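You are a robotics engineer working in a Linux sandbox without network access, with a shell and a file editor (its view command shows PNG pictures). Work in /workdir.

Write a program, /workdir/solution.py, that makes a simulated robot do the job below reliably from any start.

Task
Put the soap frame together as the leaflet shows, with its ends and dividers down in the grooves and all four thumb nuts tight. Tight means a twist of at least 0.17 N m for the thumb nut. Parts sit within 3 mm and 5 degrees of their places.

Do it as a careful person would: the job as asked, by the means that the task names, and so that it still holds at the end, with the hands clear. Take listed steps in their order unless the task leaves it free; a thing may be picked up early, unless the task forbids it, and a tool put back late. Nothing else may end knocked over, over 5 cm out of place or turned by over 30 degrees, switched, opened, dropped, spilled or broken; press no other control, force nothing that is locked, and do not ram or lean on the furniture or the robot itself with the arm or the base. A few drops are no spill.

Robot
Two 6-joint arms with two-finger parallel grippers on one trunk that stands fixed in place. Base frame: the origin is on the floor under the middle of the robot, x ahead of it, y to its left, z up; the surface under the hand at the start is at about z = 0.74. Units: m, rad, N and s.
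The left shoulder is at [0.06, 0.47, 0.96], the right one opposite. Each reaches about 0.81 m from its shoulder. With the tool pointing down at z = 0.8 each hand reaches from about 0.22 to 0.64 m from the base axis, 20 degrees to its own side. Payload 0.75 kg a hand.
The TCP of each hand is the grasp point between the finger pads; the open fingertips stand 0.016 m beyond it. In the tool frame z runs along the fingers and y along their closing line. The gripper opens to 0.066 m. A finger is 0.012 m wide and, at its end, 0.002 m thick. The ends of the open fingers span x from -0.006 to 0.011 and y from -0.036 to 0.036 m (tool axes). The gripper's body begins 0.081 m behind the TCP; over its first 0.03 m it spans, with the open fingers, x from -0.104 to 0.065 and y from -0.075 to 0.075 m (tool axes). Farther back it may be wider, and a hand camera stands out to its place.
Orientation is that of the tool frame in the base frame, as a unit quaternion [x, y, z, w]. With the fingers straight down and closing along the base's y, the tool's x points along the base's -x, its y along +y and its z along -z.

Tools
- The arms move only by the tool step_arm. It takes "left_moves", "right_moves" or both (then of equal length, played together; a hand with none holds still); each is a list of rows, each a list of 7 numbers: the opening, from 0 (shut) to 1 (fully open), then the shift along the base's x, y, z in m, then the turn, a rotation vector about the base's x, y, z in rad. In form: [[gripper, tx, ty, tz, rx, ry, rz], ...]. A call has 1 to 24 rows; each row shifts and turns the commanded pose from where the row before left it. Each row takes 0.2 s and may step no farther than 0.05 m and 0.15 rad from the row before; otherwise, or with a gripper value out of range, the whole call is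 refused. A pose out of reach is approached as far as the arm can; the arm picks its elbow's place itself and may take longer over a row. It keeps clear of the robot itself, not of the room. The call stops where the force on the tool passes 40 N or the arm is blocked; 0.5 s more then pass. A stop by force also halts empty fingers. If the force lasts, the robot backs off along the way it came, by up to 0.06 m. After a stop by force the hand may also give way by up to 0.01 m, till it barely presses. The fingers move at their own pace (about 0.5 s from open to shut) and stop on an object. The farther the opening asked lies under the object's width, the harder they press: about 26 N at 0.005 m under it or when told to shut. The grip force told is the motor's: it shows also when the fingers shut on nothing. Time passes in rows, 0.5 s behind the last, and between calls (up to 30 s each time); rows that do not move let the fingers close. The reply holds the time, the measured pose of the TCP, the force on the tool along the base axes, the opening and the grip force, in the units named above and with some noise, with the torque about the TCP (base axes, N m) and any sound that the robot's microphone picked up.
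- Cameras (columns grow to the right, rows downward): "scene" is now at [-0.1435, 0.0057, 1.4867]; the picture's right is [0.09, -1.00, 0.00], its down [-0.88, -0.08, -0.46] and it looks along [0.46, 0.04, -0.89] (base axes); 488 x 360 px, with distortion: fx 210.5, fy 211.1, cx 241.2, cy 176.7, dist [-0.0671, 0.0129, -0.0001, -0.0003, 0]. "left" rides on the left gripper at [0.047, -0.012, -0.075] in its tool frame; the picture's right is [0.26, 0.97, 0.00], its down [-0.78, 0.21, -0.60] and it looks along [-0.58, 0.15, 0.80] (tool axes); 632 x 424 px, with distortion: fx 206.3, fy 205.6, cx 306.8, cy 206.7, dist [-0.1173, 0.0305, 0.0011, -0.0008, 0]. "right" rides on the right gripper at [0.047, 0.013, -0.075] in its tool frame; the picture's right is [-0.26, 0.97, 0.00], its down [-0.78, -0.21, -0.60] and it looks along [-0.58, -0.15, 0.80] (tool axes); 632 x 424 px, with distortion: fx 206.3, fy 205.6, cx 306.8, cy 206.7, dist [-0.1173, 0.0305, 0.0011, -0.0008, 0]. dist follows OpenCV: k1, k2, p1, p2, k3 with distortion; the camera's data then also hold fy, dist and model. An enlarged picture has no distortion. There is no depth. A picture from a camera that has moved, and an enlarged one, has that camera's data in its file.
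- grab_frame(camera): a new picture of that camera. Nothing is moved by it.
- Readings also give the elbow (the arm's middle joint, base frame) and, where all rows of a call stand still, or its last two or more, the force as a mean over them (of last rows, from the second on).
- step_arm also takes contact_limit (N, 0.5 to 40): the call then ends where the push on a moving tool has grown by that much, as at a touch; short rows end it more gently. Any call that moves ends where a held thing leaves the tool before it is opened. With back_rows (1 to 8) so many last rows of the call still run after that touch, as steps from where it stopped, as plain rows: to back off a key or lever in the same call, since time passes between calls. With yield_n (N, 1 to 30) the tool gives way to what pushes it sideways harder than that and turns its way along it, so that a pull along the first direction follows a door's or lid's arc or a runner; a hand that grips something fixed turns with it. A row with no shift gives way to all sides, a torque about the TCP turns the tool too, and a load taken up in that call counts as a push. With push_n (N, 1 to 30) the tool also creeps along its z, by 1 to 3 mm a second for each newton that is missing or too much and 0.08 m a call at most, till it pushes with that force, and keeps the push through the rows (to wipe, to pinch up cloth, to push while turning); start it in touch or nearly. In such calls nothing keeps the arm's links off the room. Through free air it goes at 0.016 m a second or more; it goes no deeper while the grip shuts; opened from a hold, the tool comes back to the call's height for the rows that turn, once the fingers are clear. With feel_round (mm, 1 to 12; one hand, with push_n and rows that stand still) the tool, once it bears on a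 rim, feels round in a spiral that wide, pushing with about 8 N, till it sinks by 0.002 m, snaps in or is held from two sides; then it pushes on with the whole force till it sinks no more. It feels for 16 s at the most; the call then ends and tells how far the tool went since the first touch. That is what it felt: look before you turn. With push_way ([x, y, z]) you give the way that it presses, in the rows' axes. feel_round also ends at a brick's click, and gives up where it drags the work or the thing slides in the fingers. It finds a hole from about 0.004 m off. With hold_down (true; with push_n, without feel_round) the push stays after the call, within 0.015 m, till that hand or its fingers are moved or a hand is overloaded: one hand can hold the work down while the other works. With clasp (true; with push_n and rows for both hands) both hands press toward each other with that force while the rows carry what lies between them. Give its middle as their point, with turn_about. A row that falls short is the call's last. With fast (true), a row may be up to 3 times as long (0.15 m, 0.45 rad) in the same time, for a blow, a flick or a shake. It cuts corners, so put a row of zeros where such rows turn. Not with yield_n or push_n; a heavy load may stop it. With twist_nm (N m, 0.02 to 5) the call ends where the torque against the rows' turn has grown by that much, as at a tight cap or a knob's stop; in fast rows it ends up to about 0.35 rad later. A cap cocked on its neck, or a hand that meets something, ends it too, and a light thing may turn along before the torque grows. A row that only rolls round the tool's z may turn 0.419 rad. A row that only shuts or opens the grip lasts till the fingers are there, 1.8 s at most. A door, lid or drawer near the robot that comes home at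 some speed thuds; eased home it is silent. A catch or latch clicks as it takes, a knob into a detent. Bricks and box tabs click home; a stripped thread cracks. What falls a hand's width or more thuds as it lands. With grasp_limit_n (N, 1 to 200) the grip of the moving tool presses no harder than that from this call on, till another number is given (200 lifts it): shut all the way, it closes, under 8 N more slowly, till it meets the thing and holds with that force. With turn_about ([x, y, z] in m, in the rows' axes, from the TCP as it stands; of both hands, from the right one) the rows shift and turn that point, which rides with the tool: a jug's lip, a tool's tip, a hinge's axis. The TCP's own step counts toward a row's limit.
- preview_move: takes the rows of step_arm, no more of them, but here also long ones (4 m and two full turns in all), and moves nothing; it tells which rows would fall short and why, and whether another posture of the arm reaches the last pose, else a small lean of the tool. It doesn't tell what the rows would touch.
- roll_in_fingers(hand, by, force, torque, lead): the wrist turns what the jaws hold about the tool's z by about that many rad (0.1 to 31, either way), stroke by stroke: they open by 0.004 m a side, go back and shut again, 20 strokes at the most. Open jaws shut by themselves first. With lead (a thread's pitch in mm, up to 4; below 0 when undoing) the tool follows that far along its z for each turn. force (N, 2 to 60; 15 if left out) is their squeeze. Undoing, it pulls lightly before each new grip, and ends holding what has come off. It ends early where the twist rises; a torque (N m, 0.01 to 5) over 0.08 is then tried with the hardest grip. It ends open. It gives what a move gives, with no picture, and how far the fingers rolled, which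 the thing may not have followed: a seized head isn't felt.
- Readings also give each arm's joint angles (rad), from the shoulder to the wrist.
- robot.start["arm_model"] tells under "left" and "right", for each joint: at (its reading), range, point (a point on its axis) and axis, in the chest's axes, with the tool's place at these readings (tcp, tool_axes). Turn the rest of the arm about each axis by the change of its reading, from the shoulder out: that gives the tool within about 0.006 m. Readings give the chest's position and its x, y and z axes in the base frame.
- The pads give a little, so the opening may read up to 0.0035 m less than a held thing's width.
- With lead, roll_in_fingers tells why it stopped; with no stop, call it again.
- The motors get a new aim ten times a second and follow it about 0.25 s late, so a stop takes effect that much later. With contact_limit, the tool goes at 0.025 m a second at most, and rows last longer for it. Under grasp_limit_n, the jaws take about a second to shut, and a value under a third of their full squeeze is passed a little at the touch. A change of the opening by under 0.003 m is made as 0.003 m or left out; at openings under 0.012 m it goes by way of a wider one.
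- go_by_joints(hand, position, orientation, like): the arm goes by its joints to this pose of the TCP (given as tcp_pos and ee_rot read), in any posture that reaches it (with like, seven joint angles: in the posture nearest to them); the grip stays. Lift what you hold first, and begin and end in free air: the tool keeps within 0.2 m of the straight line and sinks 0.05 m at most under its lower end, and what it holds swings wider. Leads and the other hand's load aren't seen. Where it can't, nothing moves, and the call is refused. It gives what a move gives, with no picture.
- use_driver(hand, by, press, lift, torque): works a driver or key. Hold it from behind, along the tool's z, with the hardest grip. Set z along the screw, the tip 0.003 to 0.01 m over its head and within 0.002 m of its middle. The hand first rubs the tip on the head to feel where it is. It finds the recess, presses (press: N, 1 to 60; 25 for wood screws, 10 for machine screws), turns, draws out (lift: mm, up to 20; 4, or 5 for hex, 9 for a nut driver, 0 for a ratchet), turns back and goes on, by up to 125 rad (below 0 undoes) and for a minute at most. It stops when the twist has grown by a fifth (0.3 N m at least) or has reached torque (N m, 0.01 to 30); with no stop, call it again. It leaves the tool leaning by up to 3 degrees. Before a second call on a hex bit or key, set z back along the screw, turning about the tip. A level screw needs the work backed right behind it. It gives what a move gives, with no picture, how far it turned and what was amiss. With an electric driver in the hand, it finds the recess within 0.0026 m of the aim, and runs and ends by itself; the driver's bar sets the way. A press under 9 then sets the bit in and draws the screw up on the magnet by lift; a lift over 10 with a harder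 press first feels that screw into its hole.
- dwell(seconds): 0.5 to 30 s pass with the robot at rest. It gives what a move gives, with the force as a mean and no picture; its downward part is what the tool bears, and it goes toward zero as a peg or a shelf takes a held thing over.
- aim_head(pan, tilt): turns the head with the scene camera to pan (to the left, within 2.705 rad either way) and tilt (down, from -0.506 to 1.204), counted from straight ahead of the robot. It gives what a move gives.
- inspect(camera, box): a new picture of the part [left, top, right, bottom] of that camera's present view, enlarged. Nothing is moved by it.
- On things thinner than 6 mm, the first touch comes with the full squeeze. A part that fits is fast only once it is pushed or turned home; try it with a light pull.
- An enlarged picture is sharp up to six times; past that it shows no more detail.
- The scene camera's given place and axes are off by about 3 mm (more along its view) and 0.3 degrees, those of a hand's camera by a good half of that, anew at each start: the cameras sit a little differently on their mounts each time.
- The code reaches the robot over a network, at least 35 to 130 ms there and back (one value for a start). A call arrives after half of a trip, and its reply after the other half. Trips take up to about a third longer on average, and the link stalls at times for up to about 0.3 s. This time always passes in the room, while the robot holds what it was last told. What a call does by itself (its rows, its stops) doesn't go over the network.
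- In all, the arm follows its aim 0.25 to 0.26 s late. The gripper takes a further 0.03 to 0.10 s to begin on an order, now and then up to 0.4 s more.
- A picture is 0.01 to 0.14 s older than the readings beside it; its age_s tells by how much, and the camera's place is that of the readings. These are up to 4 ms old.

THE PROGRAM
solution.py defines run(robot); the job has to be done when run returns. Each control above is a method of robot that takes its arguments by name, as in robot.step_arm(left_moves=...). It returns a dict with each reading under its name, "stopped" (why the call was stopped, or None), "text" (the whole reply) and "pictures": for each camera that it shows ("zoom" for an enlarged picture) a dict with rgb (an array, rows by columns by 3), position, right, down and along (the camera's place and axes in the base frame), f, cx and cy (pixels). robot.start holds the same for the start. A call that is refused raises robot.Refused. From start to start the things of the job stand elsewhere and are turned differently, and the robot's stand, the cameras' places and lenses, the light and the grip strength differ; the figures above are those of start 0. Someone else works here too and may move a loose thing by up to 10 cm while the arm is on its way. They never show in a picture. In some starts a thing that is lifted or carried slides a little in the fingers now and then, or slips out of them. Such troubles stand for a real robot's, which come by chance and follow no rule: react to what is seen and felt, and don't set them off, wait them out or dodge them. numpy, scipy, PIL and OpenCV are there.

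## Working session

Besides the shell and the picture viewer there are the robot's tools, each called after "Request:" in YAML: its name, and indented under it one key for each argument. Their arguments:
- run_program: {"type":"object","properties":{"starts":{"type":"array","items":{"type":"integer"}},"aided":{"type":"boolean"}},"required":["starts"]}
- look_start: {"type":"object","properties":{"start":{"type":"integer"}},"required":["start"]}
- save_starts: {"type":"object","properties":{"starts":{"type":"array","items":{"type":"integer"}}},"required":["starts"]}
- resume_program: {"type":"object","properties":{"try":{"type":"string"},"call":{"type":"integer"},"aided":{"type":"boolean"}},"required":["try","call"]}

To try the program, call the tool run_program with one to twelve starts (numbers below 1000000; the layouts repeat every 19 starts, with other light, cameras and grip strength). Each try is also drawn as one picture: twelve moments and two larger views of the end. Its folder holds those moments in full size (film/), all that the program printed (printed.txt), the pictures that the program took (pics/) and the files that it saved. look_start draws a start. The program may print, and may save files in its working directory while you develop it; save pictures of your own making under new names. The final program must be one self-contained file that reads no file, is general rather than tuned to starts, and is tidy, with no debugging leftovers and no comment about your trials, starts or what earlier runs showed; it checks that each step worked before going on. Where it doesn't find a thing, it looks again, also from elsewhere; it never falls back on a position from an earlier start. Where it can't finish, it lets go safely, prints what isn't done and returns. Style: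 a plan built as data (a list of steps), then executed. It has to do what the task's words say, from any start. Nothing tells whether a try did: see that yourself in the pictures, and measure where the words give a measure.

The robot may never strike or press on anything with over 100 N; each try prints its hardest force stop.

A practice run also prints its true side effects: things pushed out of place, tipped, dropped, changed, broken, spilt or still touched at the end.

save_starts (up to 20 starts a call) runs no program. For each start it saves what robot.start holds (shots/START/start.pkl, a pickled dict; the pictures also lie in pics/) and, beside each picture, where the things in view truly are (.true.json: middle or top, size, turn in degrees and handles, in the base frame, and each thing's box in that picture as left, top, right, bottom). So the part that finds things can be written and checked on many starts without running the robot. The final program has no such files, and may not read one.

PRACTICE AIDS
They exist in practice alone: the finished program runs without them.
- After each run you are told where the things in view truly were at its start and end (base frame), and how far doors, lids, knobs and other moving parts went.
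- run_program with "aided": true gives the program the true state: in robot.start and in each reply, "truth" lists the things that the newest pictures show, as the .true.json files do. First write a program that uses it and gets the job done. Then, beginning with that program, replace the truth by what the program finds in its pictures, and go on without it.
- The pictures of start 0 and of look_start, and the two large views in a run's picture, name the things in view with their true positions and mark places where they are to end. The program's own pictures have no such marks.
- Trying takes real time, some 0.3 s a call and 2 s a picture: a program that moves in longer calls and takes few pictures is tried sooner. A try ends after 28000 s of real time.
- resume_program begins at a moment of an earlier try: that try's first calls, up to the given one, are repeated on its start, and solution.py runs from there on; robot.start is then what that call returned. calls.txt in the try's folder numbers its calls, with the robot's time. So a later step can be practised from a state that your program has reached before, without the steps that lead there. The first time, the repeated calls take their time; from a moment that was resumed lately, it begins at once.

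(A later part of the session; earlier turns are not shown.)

```bash
cd /workdir && cat src/e_*.py src/f_*.py
```

```text
# ---------------------------------------------------------------- the arms

JOINTS = [0, 1, 3, 4, 5, 6]
DOWN = np.diag([-1.0, 1.0, -1.0])


def angle_about(axis, a, b):
    """The turn about the axis that takes direction a toward direction b."""
    return np.arctan2(axis @ np.cross(a, b), a @ b - (a @ axis) * (b @ axis))


class Chain:
    """Kinematics of one arm: waist, shoulder, elbow and a wrist whose three axes meet."""

    def __init__(self, start, name):
        model = start["arm_model"][name]
        chest = pose(start["chest position"], Rotation.from_matrix(np.transpose(start["chest axes"])).as_matrix())
        self.zero = np.array(model["at"])[JOINTS]
        self.limits = np.array(model["range"])[JOINTS]
        self.points = carry(chest, model["point"])[JOINTS]
        self.axes = unit(np.array(model["axis"])[JOINTS]) @ chest[:3, :3].T
        self.tool = chest @ pose(model["tcp"], Rotation.from_matrix(np.transpose(model["tool_axes"])).as_matrix())
        self.shoulder, self.elbow, self.wrist = self.points[[1, 2, 4]]
        self.wrist_in_tool = carry(inv(self.tool), self.wrist)
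        self.upper, self.fore = norm(self.elbow - self.shoulder), norm(self.wrist - self.elbow)

    def links(self, q):
        moved = [np.eye(4)]
        for axis, point, turn in zip(self.axes, self.points, q - self.zero):
            r = rot(axis * turn)
            moved.append(moved[-1] @ pose(point - r @ point, r))
        return moved[1:]

    def forward(self, q):
        return self.links(q)[-1] @ self.tool

    def spare(self, tool):
        """How much farther the wrist could get from the shoulder at this tool pose."""
        return self.upper + self.fore - norm(carry(tool, self.wrist_in_tool) - self.shoulder)

    def inverse(self, tool):
        a = self.axes
        to = carry(tool, self.wrist_in_tool) - self.shoulder
        waist = angle_about(a[0], self.wrist - self.shoulder, to)
        cosine = (to @ to - self.upper ** 2 - self.fore ** 2) / (2 * self.upper * self.fore)
        bend = angle_about(a[2], self.elbow - self.shoulder, self.wrist - self.elbow)
        elbow = np.copysign(np.arccos(np.clip(cosine, -1, 1)), bend) - bend
        bent = self.elbow + rot(a[2] * elbow) @ (self.wrist - self.elbow) - self.shoulder
        shoulder = angle_about(a[1], bent, rot(-a[0] * waist) @ to)
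        rest = (rot(a[0] * waist) @ rot(a[1] * shoulder) @ rot(a[2] * elbow)).T @ tool[:3, :3] @ self.tool[:3, :3].T
        forearm, fingers = a[3] * np.sign(a[3] @ (self.wrist - self.elbow)), self.tool[:3, 2]
        bend = angle_about(a[4], forearm, fingers)
        pitch = np.copysign(np.arccos(np.clip(forearm @ rest @ fingers, -1, 1)), bend) - bend
        twist = angle_about(a[3], rot(a[4] * pitch) @ fingers, rest @ fingers)
        rest = (rot(a[3] * twist) @ rot(a[4] * pitch)).T @ rest
        roll = angle_about(a[5], self.tool[:3, 0], rest @ self.tool[:3, 0])
        return wrap(self.zero + (waist, shoulder, elbow, twist, pitch, roll))

    def reaches(self, tool, spare=0.012):
        if not spare < self.spare(tool) < 0.45:
            return False
        q = self.inverse(tool)
        return q[4] > 0.25 and ((q > self.limits[:, 0] + 0.15) & (q < self.limits[:, 1] - 0.15)).all()

    def effect(self, q, point):
        """Shift of a point of the tool, and its turn, for each radian of each joint."""
        links = self.links(q)
        point = carry(links[-1] @ self.tool, point)
        axes = np.array([link[:3, :3] @ axis for link, axis in zip(links, self.axes)])
        levers = [point - carry(link, on_axis) for link, on_axis in zip(links, self.points)]
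        return np.c_[np.cross(axes, levers), axes].T

    def bones(self, q):
        """Where shoulder, elbow and wrist are."""
        links = self.links(q)
        return self.shoulder, carry(links[1], self.elbow), carry(links[2], self.wrist)

    def trail(self, q):
        """Command less angle of each joint, as it is drawn down (row 0) or up (row 1)."""
        shoulder, elbow, wrist = self.bones(q)
        weight = carry(self.forward(q), (0, 0, -0.14))
        reach, fore = (weight - (shoulder, elbow))[:, :2] @ unit((wrist - shoulder)[:2])
        sag = np.array([0, -43 * reach, -35 * fore, 0, 4, 0])
        friction = np.array([2.0, 29 * reach, 22 * fore, 2.8, 3.5, 1.5])
        return np.array([sag - friction, sag + friction]) / 1000


class Hand(Body):
    """One arm.  Its pose is where the tool truly is: the reading plus the error last seen.

    Weight and friction make each joint trail its command.  A joint that is to move is led by
    that much, as learned on the way; one that is to rest is commanded to the middle of its play.
    """

    def __init__(self, link, name):
        super().__init__("hand")
        self.link, self.name = link, name
        start = link.robot.start
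        self.chain = Chain(start, name)
        self.error, self.learned = np.zeros(6), np.zeros((2, 6))
        self.limbs = [Body("limb"), Body("limb")]
        self.take_reading(start)
        self.opening = self.width
        self.rejoin()
        self.eye = Eye(link, name, Body("camera", inv(self.read) @ camera_pose(start["pictures"][name]), self))
        self.pads, self.held = Body("pads", pose(PAD), self), None
        self.rest = pose(self.chain.shoulder * (1, 1.28, 1) + (0.19, 0, 0.09), DOWN)

    def take(self, part):
        """Notes that the fingers have shut on the part, which centres it between them."""
        self.pads.local, self.held = pose(PAD), part
        part.attach(self.pads)
        part.local = shifted(part.local, -Y * carry(part.local, part.shape.middle)[1])

    def drop(self, onto=None):
        """Notes that the part has left the fingers."""
        self.held.attach(onto)
        self.held = None

    @property
    def grasp(self):
        """The tool's pose in the axes of what it holds."""
        return inv(self.held.pose) @ self.pose

    def heading(self, tool):
        to = carry(tool, self.chain.wrist_in_tool) - self.chain.shoulder
        return rot(Z * np.arctan2(to[1], to[0]))

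    def with_error(self, tool, sign):
        shift, turn = sign * self.error.reshape(2, 3) @ self.heading(tool).T
        return pose(tool[:3, 3] + shift, rot(turn) @ tool[:3, :3])

    def reading_at(self, tool):
        """What the motors would read with the tool truly at this pose."""
        guess = self.with_error(tool, -1)
        return guess @ inv(self.with_error(guess, 1)) @ tool

    def pose_at(self, q):
        return self.with_error(self.chain.forward(q), 1)

    def joints_at(self, tool):
        return self.chain.inverse(self.reading_at(tool))

    def reaches(self, tool, spare=0.012):
        return self.chain.reaches(self.with_error(tool, -1), spare)

    def learn_error(self):
        self.error = (gap(self.read, self.pose).reshape(2, 3) @ self.heading(self.read)).ravel()

    def take_reading(self, reply):
        self.read = pose(reply[self.name + "_tcp_pos"], Rotation.from_quat(reply[self.name + "_ee_rot"]).as_matrix())
        self.q = self.chain.inverse(self.read)
        self.pose = self.with_error(self.read, 1)
        self.width = reply[self.name + "_width"]
        self.shape = gripper_shape(round(self.width / MM))
        bones = self.chain.bones(self.q)
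        for limb, a, b in zip(self.limbs, bones, bones[1:]):
            across, along = self.heading(self.read)[:, 1], unit(b - a)
            limb.pose = pose(a, np.c_[np.cross(across, along), across, along])

    def rejoin(self):
        """Takes up the command again after the robot has moved it by itself."""
        self.aim = self.chain.forward(self.q + self.trail(self.q).mean(0))

    def trail(self, q):
        return self.chain.trail(q) + self.learned

    def send(self, aims, turn_per_row=0.145, **options):
        rows = []
        for aim in aims:
            step, self.aim = gap(self.aim, aim), aim
            n = int(max(norm(step[:3]) / 0.048, norm(step[3:]) / turn_per_row)) + 1
            rows += [[float(v) for v in (np.clip(self.opening / FULL_OPENING, 0, 1), *step / n)]] * n
        for first in range(0, len(rows), 24):
            reply = self.link.call("step_arm", **{self.name + "_moves": rows[first:first + 24]}, **options)
            if reply["stopped"]:
                self.rejoin()
                raise Setback(f"the {self.name} arm was stopped: {reply['stopped']}")

    def follow(self, path, free=True, rest=0, **options):
        """Draws the joints along the path; `free` says that nothing will be touched."""
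        anchor, way, aims = self.q, np.zeros(6), []
        far = abs(path[-1] - self.q)[:3].max() > 0.15
        if far:
            self.learned[:] = 0.5 * (self.learned + self.learned.mean(0))
        for q in path:
            going = abs(q - anchor) > 0.0004
            way, anchor = np.where(going, np.sign(q - anchor), way), np.where(going, q, anchor)
            down, up = self.trail(q)
            aims.append(self.chain.forward(q + (up + down) / 2 + way * (up - down) / 2))
        self.send(aims + aims[-1:] * rest, **options)
        self.link.note("follow", self.name, path[-1], way, self.q, self.learned, free)  # DEV
        if free:
            short = np.clip(path[-1] - self.q, -0.04, 0.04) * abs(way)
            gain = np.where(abs(short) > 0.006, 0.85, 0.5)
            self.learned += gain * short * np.where([way < 0, way > 0], 1, 0.8 if far else 0.3)
            self.learned[0] = np.minimum(self.learned[0], self.learned[1] + np.ptp(self.chain.trail(self.q), axis=0))

    def line(self, q, goal, pace):
        """Joint angles along the straight line from q to the goal, `pace` metres apart."""
        here = self.chain.forward(q)
        step = gap(here, self.reading_at(goal))
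        n = int(max(norm(step[:3]) / pace, norm(step[3:]) / (4 * pace))) + 1
        return [self.chain.inverse(pose(here[:3, 3] + t * step[:3], rot(t * step[3:]) @ here[:3, :3]))
                for t in np.arange(1, n + 1) / n]

    def swing(self, q, goal):
        """Joint angles from q to the goal with all joints turning evenly, eased at both ends."""
        turn = self.joints_at(goal) - q
        poses = [self.chain.forward(q + t * turn) for t in np.linspace(0, 1, 5)]
        steps = np.array([gap(a, b) for a, b in zip(poses, poses[1:])])
        n = int(4 * max(norm(steps[:, :3], axis=1).max() / 0.04, norm(steps[:, 3:], axis=1).max() / 0.135)) + 1
        return [q + t * turn for t in (*(np.arange(n) + 0.5) / n, 1)]

    def move(self, goal, pace=0.02, **options):
        self.follow(self.line(self.q, goal, pace), **options)

    def settle(self, goal, slack, point=(0, 0, 0), tries=8, sinking=False):
        """Creeps on till the tool's `point` is within `slack` (base axes) of where the goal has
        it, or with `sinking` will be so once the shoulder alone has lowered it that far."""
        tip = pose(point)
        for attempt in range(tries + 1):
            miss = gap(self.pose @ tip, goal @ tip) / slack
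            effect = self.chain.effect(self.q, point) / slack[:, None]
            if sinking:
                lowering = np.eye(6) - np.outer(effect[:, 1] / effect[2, 1], np.eye(6)[2])
                miss, effect = lowering @ miss, lowering @ effect
                effect[2] = self.chain.effect(self.q, point)[2] / slack[2]
            if abs(miss).max() < 1 + 0.1 * attempt:
                return True
            if attempt < tries:
                self.follow([self.q + easiest_step(effect, miss)])
        return False

    def sink(self, depth, point=(0, 0, 0), free=False):
        """Lowers the tool by the shoulder alone, which leaves its aim undisturbed."""
        turn = -depth / self.chain.effect(self.q, point)[2, 1] * np.eye(6)[1]
        self.follow([self.q + turn / 2, self.q + turn], free=free)

    def roll(self, angle, per_row=0.41, **options):
        """Turns the tool about its own z, which is the way to tighten a nut."""
        turns = np.linspace(0, angle, int(abs(angle) / per_row) + 2)[1:]
        self.send([self.aim @ level((0, 0, 0), turn) for turn in turns], per_row, **options)

    def grip(self, opening, **options):
        self.opening = opening
        self.send([self.aim], **options)

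    def relax(self):
        """Stops pressing on whatever the tool touches."""
        self.follow([self.q], free=False)


def easiest_step(effect, miss):
    """The joint step that best removes the miss; each joint that moves adds some scatter."""
    options = []
    for chosen in itertools.product((0, 1), repeat=6):
        used = effect * chosen
        step = np.linalg.solve(used.T @ used + 100 * np.eye(6), used.T @ miss) * chosen
        options.append((norm(effect @ step - miss) ** 2 + (0.0006 * norm(used)) ** 2 + 1e6 * (not any(chosen)), step))
    return min(options, key=lambda option: option[0])[1]


class Setback(Exception):
    """A step did not go as it should."""


class Link:
    """The robot's calls, with both hands kept up to date from the replies."""

    def __init__(self, robot):
        self.robot = robot
        self.log = []  # DEV
        self.n = 0  # DEV
        self.hands = [Hand(self, name) for name in ("left", "right")]

    def note(self, *what):  # DEV
        self.log.append((self.n, *[np.copy(w) if isinstance(w, np.ndarray) else w for w in what]))  # DEV

    def call(self, name, **arguments):
        reply = getattr(self.robot, name)(**arguments)
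        self.n += 1  # DEV
        self.last = reply  # DEV
        self.note("call", name, arguments, {k: v for k, v in reply.items() if k != "pictures"})  # DEV
        if "left_tcp_pos" in reply:
            for hand in self.hands:
                hand.take_reading(reply)
        return reply


class Eye:
    """One of the cameras."""

    def __init__(self, link, name, camera):
        self.link, self.name, self.camera = link, name, camera
        self.lens = View(link.robot.start["pictures"][name], camera)

    def wide(self):
        return View(self.link.call("grab_frame", camera=self.name)["pictures"][self.name], self.camera)

    def zoom(self, points, most=6.5):
        """An enlarged view that holds the points."""
        size = self.lens.size
        pixels = np.clip(self.lens.project(np.reshape(points, (-1, 3))), 0, size)
        half = size / 2 * np.clip(1.1 * (np.ptp(pixels, axis=0) / size).max(), 1 / most, 0.6)
        middle = np.clip((pixels.min(0) + pixels.max(0)) / 2, half, size - half)
        box = [int(round(v)) for v in (*(middle - half), *(middle + half))]
        return View(self.link.call("inspect", camera=self.name, box=box)["pictures"]["zoom"], self.camera)
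```

```bash
cd /workdir && cat src/g_*.py src/h_*.py
```

```text
# ---------------------------------------------------------------- what is where

Verdict = collections.namedtuple("Verdict", "merit share pose")


class Scene:
    """The things on the table, as far as they have been found."""

    def __init__(self, robot_bodies):
        self.fixed = [Body("table"), Body("trunk"), *robot_bodies]
        self.board, self.leaflet, self.base = Body("board"), Body("leaflet"), Body("base")
        self.parts = [Body(kind, level((x, y, 0), np.pi / 2), self.board) for kind, x, y in RACK]
        self.parts += [Body(kind) for kind in 2 * ["side"] + 4 * ["nut"]]
        self.kit = [self.board, Body("rack", parent=self.board), self.base, *self.parts]
        self.lost = {b for b in (self.leaflet, *self.kit) if b.parent is None}

    def things(self, *but):
        """What has been found of the kit, without `but` and what rides on it."""
        return [b for b in self.kit if not any(map(b.rides_on, (*self.lost, *but)))]

    def scenery(self, *but):
        return self.things(*but) + [b for b in (self.leaflet, *self.fixed) if b not in (*self.lost, *but)]

    def with_riders(self, body):
        return [body] + [b for b in self.kit if b.parent is body and b not in self.lost]

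    def near_board(self, points):
        if self.board in self.lost:
            return norm(points[:, :2], axis=1) < 0.8
        return (abs(carry(inv(self.board.pose), points)) < BOARD / 2 + 0.2).all(1)

    def judge(self, body, at, loose, sightings):
        """Fits the body from this pose on, and tells how well the pictures then bear it out."""
        body.pose, group = at, self.with_riders(body)
        views = [s.view for s in sightings if s.view.shows(s.view.project(carry(at, body.shape.bulk))).any()]
        fit = Fit(views, group, self.scenery(body) + group, {body: loose})
        if 0.4 < fit.share() < 0.9:
            fit = Fit(views, group, self.scenery(body) + group, {body: loose})
        colour = agreement(sightings, body.shape, body.pose)[0]
        share = fit.share() * (fit.matches() > 12 and colour > 0)
        return Verdict(abs(colour) ** 0.5 * share ** 3, share, body.pose)

    def find(self, body, sightings):
        """Searches the pictures for a lost thing, in one way of resting after the other."""
        ground = [b for b in self.scenery(body) if b.kind in ("table", "board", "base")]
        eye, best = sightings[0].view.camera.place, Verdict(0.05, 0, None)
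        doubt = 3 + 30 * body.shape.radius, 1 + 0.3 / body.shape.radius
        for lay in 2 * LAYS[body.kind]:
            for guess in guesses(sightings, body.shape, lay, self.near_board):
                for at in (guess, guess @ HALF_TURN)[:1 + (body.kind in ("side", "board"))]:
                    if lay is not None:
                        sight = at[:3, 3] - eye
                        at = shifted(at, -sight / sight[2] * height_over(body.shape, at, ground))
                    verdict = self.judge(body, at, spread(*doubt) if lay is None else sliding(at, *doubt), sightings)
                    if verdict.merit > best.merit * (1 if lay == 0 else 1.2):
                        best = verdict
            if best.share > 0.85:
                break
        self.dev = best  # DEV
        if best.share > 0.6:
            body.pose = best.pose
            self.mark_found(body, sightings)

    def mark_found(self, body, sightings):
        self.lost.discard(body)
        for sighting in sightings:
            sighting.add(self.with_riders(body))

    def find_leaflet(self, views):
        """It stands somewhere behind the board and faces it."""
        best, loose = Verdict(0, 0, None), {self.leaflet: spread([16, 16, 0], [0, 0, 6])}
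        for along, behind in itertools.product(np.arange(-0.24, 0.25, 0.04), (0.3, 0.34)):
            self.leaflet.pose = self.board.pose @ pose((along, behind, -BOARD[2]))
            fit = Fit(views, [self.leaflet], self.scenery() + [self.leaflet], loose)
            if fit.share() * fit.matches() > best.merit:
                best = Verdict(fit.share() * fit.matches(), fit.share(), self.leaflet.pose)
        self.dev = best  # DEV
        if best.share > 0.4:
            self.leaflet.pose = best.pose
            self.lost.discard(self.leaflet)

    def find_furniture(self, views):
        """Finds the board, and levels the camera by it."""
        self.find(self.board, [Sighting(view, self.scenery()) for view in views])
        if self.board in self.lost:
            raise Setback("the work board is not to be seen")
        loose = {self.board: sliding(self.board.pose, 8, 1), views[0].camera: spread(4, 0.3)}
        Fit(views, self.things(), self.scenery(), loose)

    def update(self, views):
        """Confirms each loose thing where it was last seen, and searches for the others."""
        loose = [b for b in (self.base, *self.parts) if b.parent in (None, self.board)]
        for body in (b for b in loose if b not in self.lost):
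            fit = Fit(views, self.with_riders(body), self.scenery(), {body: sliding(body.pose, 3, 1.5)})
            if fit.share() < 0.65 and fit.count() > 8:
                fit.undo()
                body.attach(None)
                self.lost.add(body)
        sightings = [Sighting(view, self.scenery()) for view in views] if self.lost else []
        for body in (b for b in loose if b in self.lost):
            self.find(body, sightings)


# ---------------------------------------------------------------- choosing grasps and routes

Choice = collections.namedtuple("Choice", "cost action arguments")
NO_WAY = Choice(np.inf, None, ())
DETOUR = 6.0
NUT_GRIP = 0.023

# Turns after which a part still stands the same way, and those that stand it on its head.
ALIKE = {"side": [np.eye(4)], "end": [np.eye(4), HALF_TURN], "divider": [np.eye(4), HALF_TURN],
         "nut": [level((0, 0, 0), yaw * DEG) for yaw in range(0, 360, 15)]}
UPENDED = pose(Z * WALL, DOWN)


def cheapest(choices):
    return min(choices, key=lambda choice: choice.cost, default=NO_WAY)


@functools.lru_cache(maxsize=None)
def grasps_of(kind):
    """Tool poses in the part's axes: by its faces from above, and by its edges if it lies flat."""
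    if kind == "nut":
        return [pose(Z * 0.0115, DOWN @ rot(Y * tilt * DEG)) @ pose(-PAD - Z * 0.002) for tilt in range(-90, 91, 10)]
    places = (0, -0.023, 0.023, -0.07, 0.07) if kind == "side" else (0, -0.01, 0.01, -0.019, 0.019, -0.028, 0.028)
    grasps = [pose((x, 0, WALL - 0.012), DOWN @ rot(Y * tilt * DEG)) @ pose(-PAD)
              for x in places for tilt in range(-72, 73, 12) if abs(tilt) < 40 or abs(x) > 0.02 and x * tilt > 0]
    tips = pose((-PAD[0], 0, min(THICK[kind] / 2 - MM, 4 * MM) - FINGERTIP[0] * MM))
    grasps += [pose((x, 0, WALL / 2), rot(X * sign * np.pi / 2) @ rot(Y * tilt * DEG)) @ tips
               for x in (0, -0.023, 0.023) for sign in (-1, 1) for tilt in (0, -20, 20)]
    return grasps + [HALF_TURN @ grasp for grasp in grasps if kind == "side"]


def span(kind, grasp):
    """The part's width between the fingers."""
    return THICK[kind] if abs(grasp[2, 1]) < 0.7 else SHAPES[kind].high[2]


def opening_for(kind, grasp):
    return min(span(kind, grasp) + 0.022, FULL_OPENING)


def roomy_gripper(opening):
    return gripper_shape(round(opening / MM), 0.006)


def stance_cost(hand, tool, opening, obstacles, lift=0.04):
    """How awkward it is for the hand to work at this pose and to rise from it."""
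    top = shifted(tool, Z * lift)
    if not (hand.reaches(top, 0.004) and hand.reaches(tool)):
        return np.inf
    gripper, ground = roomy_gripper(opening), [b for b in obstacles if b.kind in ("board", "table")]
    room = clearance(gripper, tool, [b for b in obstacles if b not in ground], 0.02)
    if room < MM or clearance(gripper, tool, ground, MM) < MM / 2:
        return np.inf
    q = hand.joints_at(tool)
    terms = (np.arccos(np.clip(-tool[2, 2], -1, 1)) / 0.55, 0.008 / room, 0.03 / hand.chain.spare(hand.reading_at(tool)),
             0.3 / (np.pi - abs(q[5])), 0.5 / q[4], q[3] / 1.2)
    return sum(term ** 2 for term in terms)


def upright_over(hand, point):
    """The tool pose that points straight down at the point, with the wrist in the middle of its roll."""
    tool = pose(point, DOWN)
    return pose(point, hand.heading(tool) @ DOWN)


def can_turn_nut(hand, point, obstacles, spare):
    tool = upright_over(hand, point + Z * NUT_GRIP)
    sweep = (tool @ level((0, 0, 0), roll) for roll in np.arange(-3, 3, 0.5))
    return hand.reaches(tool, spare) and all(clearance(roomy_gripper(0.046), at, obstacles, 0.006) > 0.005 for at in sweep)


def better_place(hands, scene, nut_seats):
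    """The least slide of the base after which a hand can turn a nut on each of its studs."""
    base, robot = scene.base, [body for hand in hands for body in (hand, *hand.limbs)]
    around = [b for b in scene.scenery(base, *robot) if b.kind not in ("board", "table")]
    sides = [b for b in scene.with_riders(base) if b.kind == "side"]

    def serves(at, spare):
        return all(any(can_turn_nut(hand, carry(at, seat.local[:3, 3]), around, spare) for hand in hands) for seat in nut_seats)

    if serves(base.pose, 0.016):
        return Choice(0, None, ())
    shifts = np.arange(-0.2, 0.21, 0.02)
    slides = np.array(list(itertools.product(shifts, shifts, [0], [0], [0], np.arange(-60, 61, 10) * DEG)))
    for slide in sorted(slides, key=lambda s: norm(s * (1, 1, 0, 0, 0, 0.15))):
        goal = nudged(base.pose, slide)
        on_board = (abs(carry(inv(scene.board.pose) @ goal, base.shape.corners))[:, :2] < BOARD[:2] / 2 + 0.01).all()
        way = [nudged(base.pose, slide * share) for share in (1, 0.75, 0.5, 0.25)]
        if not (on_board and serves(goal, 0.03) and all(clearance(base.shape, at, around, 0.01) > 0.004 for at in way)):
            continue
        grips = itertools.product(hands, sides, grasps_of("side"))
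        best = cheapest(Choice(sum(stance_cost(hand, at @ side.local @ grasp, 0.04, around) for at in (base.pose, goal)),
                               "slide_base", (hand, side, grasp, goal))
                        for hand, side, grasp in grips if grasp[2, 2] < -0.8 and abs(carry(grasp, PAD)[0]) < MM)
        if best.cost < np.inf:
            return best
    return NO_WAY


class Router:
    """Chooses how a part gets to a seat: straight, from hand to hand, or by way of the board."""

    def __init__(self, hands, scene, seat):
        self.hands, self.scene, self.seat, self.kind = hands, scene, seat, seat.kind
        self.obstacles = scene.scenery(*(body for hand in hands for body in (hand, *hand.limbs)))
        self.tables = {}

    def other(self, hand):
        return self.hands[hand is self.hands[0]]

    def stance(self, hand, at, grasp, lift=0.04, but=None):
        lever = abs(carry(grasp, PAD)[0]) / (0.02 if self.kind == "side" else 0.04)
        obstacles = [b for b in self.obstacles if b is not but]
        return lever ** 2 + stance_cost(hand, at @ grasp, opening_for(self.kind, grasp), obstacles, lift)

    def seating(self, hand, grasp):
        return cheapest(Choice(self.stance(hand, self.seat.pose @ turn, grasp, self.seat.entry + 0.025),
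                               "insert", (hand, self.seat, turn)) for turn in ALIKE[self.kind])

    def meeting(self, grasps):
        """A pose of the part in the air at which both hands can have their grasps on it."""
        left, right = (grasps[hand] for hand in self.hands)
        gripper = Body("gripper", right)
        gripper.shape = roomy_gripper(opening_for(self.kind, right))
        if not -0.9 < left[:3, 2] @ right[:3, 2] < 0.75:
            return None
        if clearance(roomy_gripper(opening_for(self.kind, left)), left, [gripper], 0.008) < 0.008:
            return None
        up, leftward = unit(-left[:3, 2] - right[:3, 2]), unit(right[:3, 2] - left[:3, 2])
        between = pose((left[:3, 3] + right[:3, 3]) / 2, np.c_[np.cross(leftward, up), leftward, up])
        for roll, yaw, height in itertools.product((0, -30, 30, -60, 60, -90), (0, -25, 25), (0.95, 1.03)):
            at = pose((0.36, 0, height), rot(Z * yaw * DEG) @ rot(Y * roll * DEG)) @ inv(between)
            if all(hand.reaches(at @ grasps[hand] @ pose(-Z * back), 0.03) for hand in self.hands for back in (0, 0.07)):
                shapes = [(SHAPES[self.kind], at)] + [(gripper.shape, at @ grasp) for grasp in (left, right)]
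                if all(clearance(*placed, self.obstacles) > 0.025 for placed in shapes):
                    return at
        return None

    def passing(self, hand, grasp, passes):
        taker = self.other(hand)
        for cost, onward in self.table(taker, passes - 1):
            for turn in ALIKE[self.kind]:
                at = self.meeting({hand: grasp, taker: turn @ onward})
                if at is not None:
                    return Choice(DETOUR + cost, "hand_over", (hand, taker, turn @ onward, at))
        return NO_WAY

    def spots(self):
        """Free places on the board, well apart, that both arms get to most easily."""
        grid = itertools.product(np.arange(-0.39, 0.4, 0.015), np.arange(-0.145, 0.15, 0.015), [0])
        points, chosen = carry(self.scene.board.pose, list(grid)), []
        others = [b for b in self.obstacles if b.kind not in ("board", "table")]
        for point in sorted(points, key=lambda p: max(norm(p - hand.chain.shoulder) for hand in self.hands)):
            if len(chosen) < 3 and point[0] > 0.28 and all(norm(point - c) > 0.06 for c in chosen):
                if clearance(SHAPES["nut"], pose(point), others) > 0.024:
                    chosen.append(point)
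        return chosen

    def setting_down(self, hand, grasp):
        """Stands a nut where either hand can take it anew; from a lean it rights itself."""
        options = []
        for rank, spot in enumerate(self.spots):
            for lean, turn in itertools.product((0, -15, 15), ALIKE["nut"][::2]):
                at = pose(spot + Z * COLLAR_R * abs(np.sin(lean * DEG))) @ turn @ pose(rotation=rot(Y * lean * DEG))
                options.append(Choice(2 * DETOUR + 2 * rank + abs(lean) / 2 + self.stance(hand, at, grasp), "set_down", (hand, at)))
        return cheapest(options)

    def onward(self, hand, grasp, passes):
        """The best next action for a hand that holds the part so."""
        best = self.seating(hand, grasp)
        if passes and best.cost > DETOUR:
            best = cheapest([best, self.setting_down(hand, grasp) if self.kind == "nut" else self.passing(hand, grasp, passes)])
        return best

    def table(self, hand, passes):
        """The grasps from which this hand gets the part to the seat, cheapest first."""
        if (hand, passes) not in self.tables:
            rows = [(self.onward(hand, grasp, passes).cost, grasp) for grasp in grasps_of(self.kind)]
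            self.tables[hand, passes] = sorted((row for row in rows if row[0] < np.inf), key=lambda row: row[0])
        return self.tables[hand, passes]

    def fetching(self, parts):
        """The best way to pick up one of these parts."""
        picks = []
        for part, hand, grasp in itertools.product(parts, self.hands, grasps_of(self.kind)):
            turns = ALIKE[self.kind]
            if self.kind != "nut" and part.pose[2, 2] < 0.7:
                turns = turns + [UPENDED @ turn for turn in turns]
            picks.append(cheapest(Choice(self.stance(hand, part.pose @ turn, grasp, but=part), "pick", (hand, part, turn, grasp))
                                  for turn in turns))
        picks, best = sorted(picks, key=lambda pick: pick.cost), NO_WAY
        for passes in range(3):
            for cost, action, (hand, part, turn, grasp) in (pick for pick in picks if pick.cost < np.inf):
                if cost + passes * (DETOUR + 1) < best.cost and (passes < 2 or best is NO_WAY):
                    best = cheapest([best, Choice(cost + self.onward(hand, grasp, passes).cost, action, (hand, part, turn, grasp))])
        return best

    def next_action(self):
        for hand in (h for h in self.hands if h.held):
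            best = self.onward(hand, hand.grasp, 1)
            return best if best.cost < np.inf else self.onward(hand, hand.grasp, 2)
        return self.fetching([b for b in self.scene.things(self.scene.base) if b.kind == self.kind])


class Seat(Body):
    """Where on the base a part belongs, and the height above it at which the part enters."""

    def __init__(self, kind, x, y, yaw, base):
        height = BASE[2] + WALL * (kind == "nut")
        super().__init__(kind, level((x, y, height), yaw * DEG), base)
        self.entry = WALL if kind in GROOVES else STUD_TOP - height
        self.part = None
```

```bash
cd /workdir && cat src/i_*.py src/j_*.py src/y_*.py dev/devtools.py
```

```text
# ---------------------------------------------------------------- looking and moving about

IN_FINGERS = spread([2.5, 0.6, 2.5], [0.8, 3, 0.8])


class Bench:
    """The robot at its table: it looks around and gets its hands from place to place."""

    def __init__(self, robot):
        self.link = Link(robot)
        self.hands = self.link.hands
        self.head = Eye(self.link, "scene", Body("camera", camera_pose(robot.start["pictures"]["scene"])))
        self.scene = Scene([body for hand in self.hands for body in (hand, *hand.limbs)])
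        for hand in self.hands:
            tips = Body("fingertips", parent=hand)
            fit = Fit([hand.eye.lens], [tips], [tips], {hand.eye.camera: spread(2.2, 0.1)})
            if fit.share() < 0.7:
                fit.undo()

    def fit(self, views, loose, bodies=None, least=0.6):
        """A fit that reaches out farther if it must; None, with nothing moved, if it fails."""
        for reach in (1, 2, 4):
            fit = Fit(views, bodies or self.scene.things(), self.scene.scenery(), {b: reach * s for b, s in loose.items()})
            self.last_fit = fit  # DEV
            if fit.share() > least + 0.15 / reach and fit.matches() > 12:
                return fit
            fit.undo()
        return None

    def look(self, hand, views=(), doubt=1.0, loose=None):
        """Finds where the hand, what it holds and the `loose` frames truly are."""
        scene, views, loose = self.scene, [hand.eye.wide(), *views], dict(loose or {})
        held = [h for h in self.hands if h.held]
        self.fit(views[:1], {hand: doubt * spread(3, 1.2)}, scene.things(*self.hands), least=0.45)
        if scene.base not in loose:
            self.fit(views, {scene.base: sliding(scene.base.pose, 1, 0.4)}, scene.with_riders(scene.base))
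        for holder in held:
            loose.setdefault(holder.pads, doubt * IN_FINGERS)
        for frame, amount in loose.items():
            riders = [b for b in scene.things() if b.rides_on(frame)]
            if not self.fit(views, {frame: amount}, riders, least=0.5):
                draw(self.last_fit, f"bad{self.link.n}.jpg")  # DEV
                raise Setback(f"the {riders[0].kind} is not seen where it was thought to be")
        settled = {scene.base: sliding(scene.base.pose, 0.5, 0.2), hand: spread(1, 0.4)}
        settled.update({frame: amount / 2 for frame, amount in loose.items()})
        fit = Fit(views, scene.things(), scene.scenery(), settled, wide=False)
        self.dev_look(hand, fit, loose)  # DEV
        for body in scene.things():
            if body.parent is None and fit.count(body) > 60 and fit.share(body) < 0.3:
                raise Setback(f"the {body.kind} is no longer seen where it was")
        if fit.share() < 0.55:
            raise Setback(f"the {hand.name} camera shows other things than expected")
        hand.learn_error()
        return fit

    def close_up(self, hand, part):
        """Enlarged views of a part from the hand and from the head."""
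        corners = carry(part.pose, part.shape.corners)
        around = corners[:, None] + 0.012 * np.vstack([np.eye(3), -np.eye(3)])
        return [hand.eye.zoom(around), self.head.zoom(around)]

    def raised(self, hand, tool, height, inward=0.0):
        """The tool pose lifted to this height at least, and drawn in as far as the arm needs."""
        toward = unit((hand.chain.shoulder - tool[:3, 3]) * (1, 1, 0))
        for pull in np.arange(inward, 0.2, 0.01):
            lifted = shifted(tool, Z * max(height - tool[2, 3], 0) + toward * pull)
            if hand.reaches(lifted):
                return lifted
        return shifted(tool, Z * max(height - tool[2, 3], 0))

    def room(self, hand, q, obstacles):
        tool = hand.pose_at(q)
        room = clearance(hand.shape, tool, obstacles)
        return clearance(hand.held.shape, tool @ inv(hand.grasp), obstacles, room) if hand.held else room

    def travel(self, hand, goal):
        """Swings the hand to the goal, by way of higher and nearer poses if things are in the way."""
        obstacles, ways = self.scene.scenery(hand, *hand.limbs), []
        enough = min(0.025, *(0.7 * self.room(hand, q, obstacles) for q in (hand.q, hand.joints_at(goal))))
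        for height, inward in ((0, 0), (0.95, 0), (1.02, 0), (0.97, 0.1), (1.08, 0.1)):
            stops = [self.raised(hand, at, height, inward) for at in (hand.pose, goal) if at[2, 3] < height or inward]
            legs = []
            for stop in (*stops, goal):
                legs.append(hand.swing(legs[-1][-1] if legs else hand.q, stop))
            ways.append((min(self.room(hand, q, obstacles) for leg in legs for q in leg), legs))
            if ways[-1][0] >= enough:
                break
        room, legs = max(ways, key=lambda way: way[0])
        if room < min(enough, 0.004):
            raise Setback(f"the {hand.name} hand has no free way")
        for leg in legs:
            hand.follow(leg)

    def park(self, *hands):
        for hand in hands:
            if norm(hand.place - hand.rest[:3, 3]) > 0.05:
                self.travel(hand, hand.rest)

    def make_way(self, hand):
        self.park(*(other for other in self.hands if other is not hand))

    def rise(self, hand, height):
        """Goes straight up, slowly at first."""
        hand.move(shifted(hand.pose, Z * 0.028), pace=0.008, free=False)
        hand.move(self.raised(hand, hand.pose, hand.place[2] + height - 0.028))

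    def let_go(self, hand, onto=None):
        opening = opening_for(hand.held.kind, hand.grasp)
        hand.relax()
        hand.drop(onto)
        hand.grip(opening)

    def table_views(self):
        """Enlarged views from the head that cover what the arms can reach."""
        tile = np.array(list(itertools.product((-0.14, 0.14), (-0.2, 0.2), [BOARD_Z])))
        return [self.head.zoom(tile + (x, y, 0)) for x in (0.3, 0.58) for y in (0.52, 0.13, -0.26)]

    def survey(self):
        """Gets the arms out of sight and finds everything on the table."""
        scene = self.scene
        self.park(*self.hands)
        views = self.table_views()
        first = scene.board in scene.lost
        if first:
            scene.find_furniture(views)
        if scene.leaflet in scene.lost:
            behind = itertools.product((-0.36, 0.36), (0.2, 0.38), (0, 0.25))
            scene.find_leaflet([self.head.zoom(carry(scene.board.pose, list(behind)))])
        scene.update(views)
        if first:
            loose = {b: sliding(b.pose, 4, 1) for b in scene.things() if b.parent is None}
            Fit(views, scene.things(), scene.scenery(), {**loose, self.head.camera: spread(3, 0.3)}, wide=False)
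            self.find_hands()
        self.dev_survey(views)  # DEV

    def find_hands(self):
        """Takes a first measure of each arm's error from the picture that it took at the start."""
        for hand in self.hands:
            hand.take_reading(self.link.robot.start)
            if self.fit([hand.eye.lens], {hand: spread(6, 3)}, least=0.45):
                hand.learn_error()
            print(hand.name, "error", show(hand.error), round(self.last_fit.share(), 2))  # DEV
        self.link.call("dwell", seconds=0.5)


# ---------------------------------------------------------------- putting parts in their seats

# How well a part is lined up before it is lowered, in the base's axes.
AIM = {"side": spread([0.3, 0.3, 3], [0.7, 0.7, 0.15]), "end": spread([0.3, 0.3, 3], [0.7, 0.7, 0.4]),
       "divider": spread([0.3, 0.3, 3], [0.7, 0.7, 0.4]), "nut": spread([0.35, 0.35, 3], [1.2, 1.2, 6])}


def depth_in(seat, part):
    """The heights of the part's two lower ends over its seat."""
    reach = part.shape.high[0] * (part.kind != "nut")
    return carry(inv(seat.pose) @ part.pose, [(-reach, 0, 0), (reach, 0, 0)])[:, 2]


def lined_up(seat, part):
    at = inv(seat.pose) @ part.pose
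    return norm(at[:2, 3]) < 0.003 and lean_of(at) < (15 if part.kind == "nut" else 6) * DEG


class Fitter(Bench):
    """The handling of parts; Router chooses among these actions."""

    def shut(self, hand, kind, grasp):
        hand.grip(0)
        hand.send([hand.aim])
        if not -0.0036 < hand.width - span(kind, grasp) < 0.004 or hand.width < 0.0012:
            width = hand.width
            hand.grip(opening_for(kind, grasp))
            raise Setback(f"the {hand.name} fingers shut to {width / MM:.1f} mm, which does not fit the {kind}")

    def pick(self, hand, part, turn, grasp):
        part.attach(None)
        part.pose = part.pose @ turn
        self.make_way(hand)
        hand.opening = opening_for(part.kind, grasp)
        for back in (0.08, 0.035):
            hover = self.raised(hand, part.pose @ grasp @ pose(-Z * back), 0)
            self.travel(hand, hover)
            resting = part.kind != "nut" and abs(part.pose[2, :3]).max() > 0.999
            amount = sliding(part.pose, 2, 1) if resting else spread(2.5, [4, 4, 4 * (part.kind != "nut")])
            self.look(hand, () if resting else self.close_up(hand, part), back / 0.06, {part: amount})
        if stance_cost(hand, part.pose @ grasp, hand.opening, self.scene.scenery(part, hand, *hand.limbs), 0) == np.inf:
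            print("stance no longer feasible")  # DEV
        hand.move(part.pose @ grasp, pace=0.008)
        hand.settle(part.pose @ grasp, spread([0.9, 0.9, 1.2], 1), PAD, tries=4)
        self.shut(hand, part.kind, grasp)
        hand.take(part)
        self.rise(hand, 0.1)

    def hand_over(self, giver, taker, grasp, at):
        part = giver.held
        self.make_way(giver)
        self.travel(giver, at @ giver.grasp)
        self.look(giver, [self.head.zoom(carry(part.pose, part.shape.corners))])
        taker.opening = opening_for(part.kind, grasp)
        for back in (0.07, 0.03):
            self.travel(taker, part.pose @ grasp @ pose(-Z * back))
            self.look(taker, (), back / 0.06, {giver: spread(1.5, 0.4), giver.pads: IN_FINGERS / 3})
        taker.move(part.pose @ grasp, pace=0.008)
        taker.settle(part.pose @ grasp, spread(1, 1), PAD, tries=4)
        self.shut(taker, part.kind, grasp)
        self.let_go(giver)
        taker.take(part)
        giver.move(giver.pose @ pose(-Z * 0.06))

    def set_down(self, hand, at):
        part = hand.held
        self.make_way(hand)
        self.travel(hand, shifted(at @ hand.grasp, Z * 0.03))
        self.look(hand, self.close_up(hand, part))
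        hand.move(shifted(at @ hand.grasp, Z * 0.006), pace=0.008)
        hand.sink(part.place[2] - at[2, 3] + MM, inv(hand.grasp)[:3, 3])
        self.let_go(hand)
        part.pose = pose((*part.place[:2], BOARD_Z))
        hand.move(self.raised(hand, hand.pose @ pose(-Z * 0.05), 0), pace=0.012)

    def aim_over(self, hand, seat, turn, height):
        return seat.pose @ pose(Z * height) @ turn @ hand.grasp

    def look_at_seat(self, hand, doubt):
        sides = [b for b in self.scene.with_riders(self.scene.base) if b.kind == "side" and hand.held.kind in GROOVES]
        return self.look(hand, self.close_up(hand, hand.held), doubt, {b: sliding(b.pose, 0.4, 0.15) for b in sides})

    def insert(self, hand, seat, turn):
        part = hand.held
        self.make_way(hand)
        self.travel(hand, self.aim_over(hand, seat, turn, seat.entry + 0.025))
        self.look_at_seat(hand, 1)
        for attempt in range(8):
            hand.move(self.aim_over(hand, seat, turn, seat.entry + 0.005), pace=0.008)
            self.look_at_seat(hand, 0.4)
            probe = pose(rng.normal(size=3) * (1, 1, 0) * 0.3 * MM * min(attempt, 3))
            foot = inv(hand.grasp)[:3, 3]
            n = self.link.n  # DEV
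            hand.settle(self.aim_over(hand, seat, probe @ turn, seat.entry), AIM[part.kind], foot, sinking=True)
            before = show(offset(seat.pose @ turn, part.pose))  # DEV
            hand.sink(depth_in(seat, part).mean() - seat.entry + 0.006, foot)
            print(self.link.n, " settled in", self.link.n - n - 1, before, "sunk", show(offset(seat.pose @ turn, part.pose)))  # DEV
            if depth_in(seat, part).mean() < seat.entry - 0.0025:
                self.look_at_seat(hand, 0.6)
                print(self.link.n, " seen", show(offset(seat.pose @ turn, part.pose)))  # DEV
                if depth_in(seat, part).max() < seat.entry - 0.002 and lined_up(seat, part):
                    break
            hand.sink(depth_in(seat, part).min() - seat.entry - 0.005, foot)
        else:
            raise Setback(f"the {part.kind} does not enter its seat")
        if part.kind != "nut":
            self.lower(hand, seat, turn)
        self.let_go(hand, self.scene.base)
        seat.part = part
        self.rise(hand, 0.05)

    def lower(self, hand, seat, turn):
        """Slides a part that has entered down to the base, easing it to and fro where it wedges."""
        part, stalls = hand.held, 0
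        while stalls < 6:
            height = depth_in(seat, part).mean()
            if height < 0.0012:
                return
            ease = nudged(np.eye(4), rng.normal(size=6) * spread([0.7, 0.7, 0], [0.7, 0.7, 0]) * min(stalls, 2))
            hand.move(self.aim_over(hand, seat, ease @ turn, max(height - 0.02, -0.002)), pace=0.006, free=False)
            print(self.link.n, "  down", show(offset(seat.pose @ turn, part.pose)))  # DEV
            if depth_in(seat, part).mean() > max(height - 0.008, 0.0012):
                stalls += 1
                hand.relax()
                self.look_at_seat(hand, 0.6)

    def fill(self, seat):
        while seat.part is None:
            choice = Router(self.hands, self.scene, seat).next_action()
            if choice.cost == np.inf:
                raise Setback(f"no {seat.kind} is found that an arm can bring to its seat")
            self.dev_action(choice)  # DEV
            getattr(self, choice.action)(*choice.arguments)


# ---------------------------------------------------------------- the job

class Job(Fitter):
    """The steps of the plan.  Each can be taken again after a setback."""

    def __init__(self, robot):
        super().__init__(robot)
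        self.seats = {name: Seat(*place, self.scene.base) for name, place in SEATS.items()}

    def find_kit(self):
        self.survey()
        if self.scene.base in self.scene.lost:
            raise Setback("the base is not to be seen")

    def place(self, name):
        self.fill(self.seats[name])

    def recover(self):
        """Frees the hands after a setback, and looks at the table anew."""
        for hand in self.hands:
            if hand.held and hand.width < 0.3 * span(hand.held.kind, hand.grasp):
                self.scene.lost.add(hand.held)
                hand.drop()
            if not hand.held and hand.opening == 0:
                hand.grip(min(hand.width + 0.022, FULL_OPENING))
            if hand.place[2] < 0.93:
                self.rise(hand, 0.08)
        self.survey()


SEATS = {
    "first side": ("side", 0, -STUD_Y, 0),
    "second side": ("side", 0, STUD_Y, 180),
    "first end": ("end", GROOVES["end"][0], 0, 90),
    "second end": ("end", GROOVES["end"][1], 0, 90),
    "first divider": ("divider", GROOVES["divider"][0], 0, 90),
    "second divider": ("divider", GROOVES["divider"][1], 0, 90),
    "third divider": ("divider", GROOVES["divider"][2], 0, 90),
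    "first nut": ("nut", -STUD_X, -STUD_Y, 0),
    "second nut": ("nut", STUD_X, STUD_Y, 0),
    "third nut": ("nut", -STUD_X, STUD_Y, 0),
    "fourth nut": ("nut", STUD_X, -STUD_Y, 0),
}
PLAN = [(Job.find_kit,)] + [(Job.place, name) for name in SEATS]


def attempt(job, step, tries=6):
    action, *arguments = step
    for count in range(tries):
        try:
            if count:
                job.recover()
            action(job, *arguments)
            return True
        except Setback as setback:
            print(job.link.n, end=" ")  # DEV
            print(f"{action.__name__} {' '.join(arguments)}: {setback}")
    return False



import pickle, time
np.set_printoptions(precision=2,suppress=True,linewidth=200)
def show(t): return np.r_[t[:3]/MM,t[3:]/DEG]
KIND={'studded frame base':'base','grooved side':'side','end board':'end','divider':'divider','thumb nut':'nut','soap frame work board':'board'}
def from_truth(tr):
    return [Body(KIND[t['name']],level([*t['centre'][:2],BOARD_Z if KIND[t['name']]=='board' else t['foot_top_z'][0]],(t['yaw']+(90 if KIND[t['name']] in('end','divider') else 0))*DEG)) for t in tr if t['name'] in KIND]
def draw(fit,name,k=1.5):
    out=[];i=0
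    for e in fit.sets:
        im=cv2.resize(e.view.rgb.clip(0,255).astype('u1'),None,fx=k,fy=k,interpolation=cv2.INTER_CUBIC)
        for p in e.pixels:
            cv2.circle(im,tuple(int(v) for v in ((p+0.5)*k-0.5)*16),16,(0,255,0) if fit.matched[i] else (255,0,0),-1,cv2.LINE_AA,4);i+=1
        out.append(np.pad(im,((0,int(424*k)-im.shape[0]),(0,int(632*k)-im.shape[1]),(0,0))))
    if not out: return
    if len(out)%2: out.append(out[0]*0)
    cv2.imwrite(name,np.vstack([np.hstack(out[i:i+2]) for i in range(0,len(out),2)])[...,::-1])
np.set_printoptions(precision=1)
def _dev_look(self,hand,fit,loose):
    draw(fit,f'fit{self.link.n:04d}.jpg',1.0)
    e=(gap(hand.read,hand.pose).reshape(2,3)@hand.heading(hand.read)).ravel()
    LOG(self.link.n,'  look',hand.name[0],'derr',show(e-hand.error),'sh %.2f'%fit.share(),*[f"{f.kind}:{show(offset(pose(PAD),f.local)) if f.kind=='pads' else ''}{fit.share(*[b for b in fit.tally if b.rides_on(f)]):.2f}" for f in loose])
def _dev_survey(self,views):
    sc=self.scene
    f=Fit(views,sc.things(),sc.scenery(),{sc.board:spread(0,0)},wide=False);draw(f,f'survey{self.link.n:04d}.jpg',1.0)
    print(self.link.n,'survey lost',[b.kind for b in sc.lost],'leaflet',sc.leaflet.place[:2]*1000,round(yaw_of(sc.leaflet.pose)/DEG))
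    LOG(' '.join(f"{b.kind[:2]}{b.place*1000}y{yaw_of(b.pose)/DEG:.0f}t{np.arccos(np.clip(b.pose[2,2],-1,1))/DEG:.0f}s{f.share(b):.2f}" for b in sc.things() if b.parent is None))
def gs(g): return f"({carry(g,PAD)[0]/MM:.0f},{np.arctan2(g[2,0],-g[2,2])/DEG:.0f})"
def _dev_action(self,c):
    save(self)
    a=c.arguments
    print(self.link.n,'t%.0f'%self.link.last.get('time_s',0),c.action,a[0].name,'%.0f'%c.cost,gs(a[3]) if c.action=='pick' else gs(a[2]) if c.action=='hand_over' else gs(a[0].grasp) if a[0].held else '')
Bench.dev_look,Bench.dev_survey,Bench.dev_action=_dev_look,_dev_survey,_dev_action
import builtins,io,os,glob,traceback
def LOG(*a,**k):
    with open('detail.txt','a') as f: builtins.print(*a,**k,file=f)
print=LOG
def bodies_of(job):
    sc=job.scene
    return [sc.leaflet,*sc.kit,job.head.camera,*job.seats.values(),*[b for h in job.hands for b in (h,h.pads,h.eye.camera)]]
def save(job):
    B=bodies_of(job);ix=lambda b:None if b is None else B.index(b)
    st=dict(n=job.link.n,step=job.dev_step,lost=[ix(b) for b in job.scene.lost],B=[{k:(('B',ix(v)) if isinstance(v,Body) else v) for k,v in vars(b).items() if k in('local','parent','held','part','error','learned','aim','opening','tight')} for b in B])
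    pickle.dump(st,open(f'state{job.link.n:04d}.pkl','wb'))
def restore(job,st):
    B=bodies_of(job)
    for b,d in zip(B,st['B']):
        for k,v in d.items(): setattr(b,k,B[v[1]] if isinstance(v,tuple) else v)
    job.scene.lost={B[i] for i in st['lost']};job.link.n=st['n']
class Fake:
    def __init__(s,robot,start): s.r=robot;s.start=start
    def __getattr__(s,n): return getattr(s.r,n)
RESUME=None;STOP=99;EXP=None
def run(robot):
    t0=time.time();first=0
    if RESUME:
        d=f'/workdir/runs/{RESUME[0]}/';job=Job(Fake(robot,pickle.load(open(d+'start.pkl','rb'))))
        st=pickle.load(open(d+f'state{RESUME[1]:04d}.pkl','rb'));restore(job,st);first=st['step']
        for h in job.hands: h.take_reading(robot.start)
    else: job=Job(robot)
    job.link.last=robot.start
    pickle.dump(job.link.robot.start,open('start.pkl','wb'))
    try:
        job.dev_step=first
        if EXP: return EXP(job)
        for i,step in list(enumerate(PLAN))[first:STOP]:
            job.dev_step=i;save(job);print('==',i,step[0].__name__,*step[1:],'call',job.link.n,'real %.0f cpu %.0f'%(time.time()-t0,time.process_time()))
            if not attempt(job,step): builtins.print('GAVE UP at',i,step[1:]);break
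    except Exception: print(traceback.format_exc());builtins.print('CRASH',traceback.format_exc()[-300:])
    finally:
        save(job);pickle.dump(job.link.log,open('log.pkl','wb'));builtins.print('real %.0f cpu %.0f'%(time.time()-t0,time.process_time()))
```

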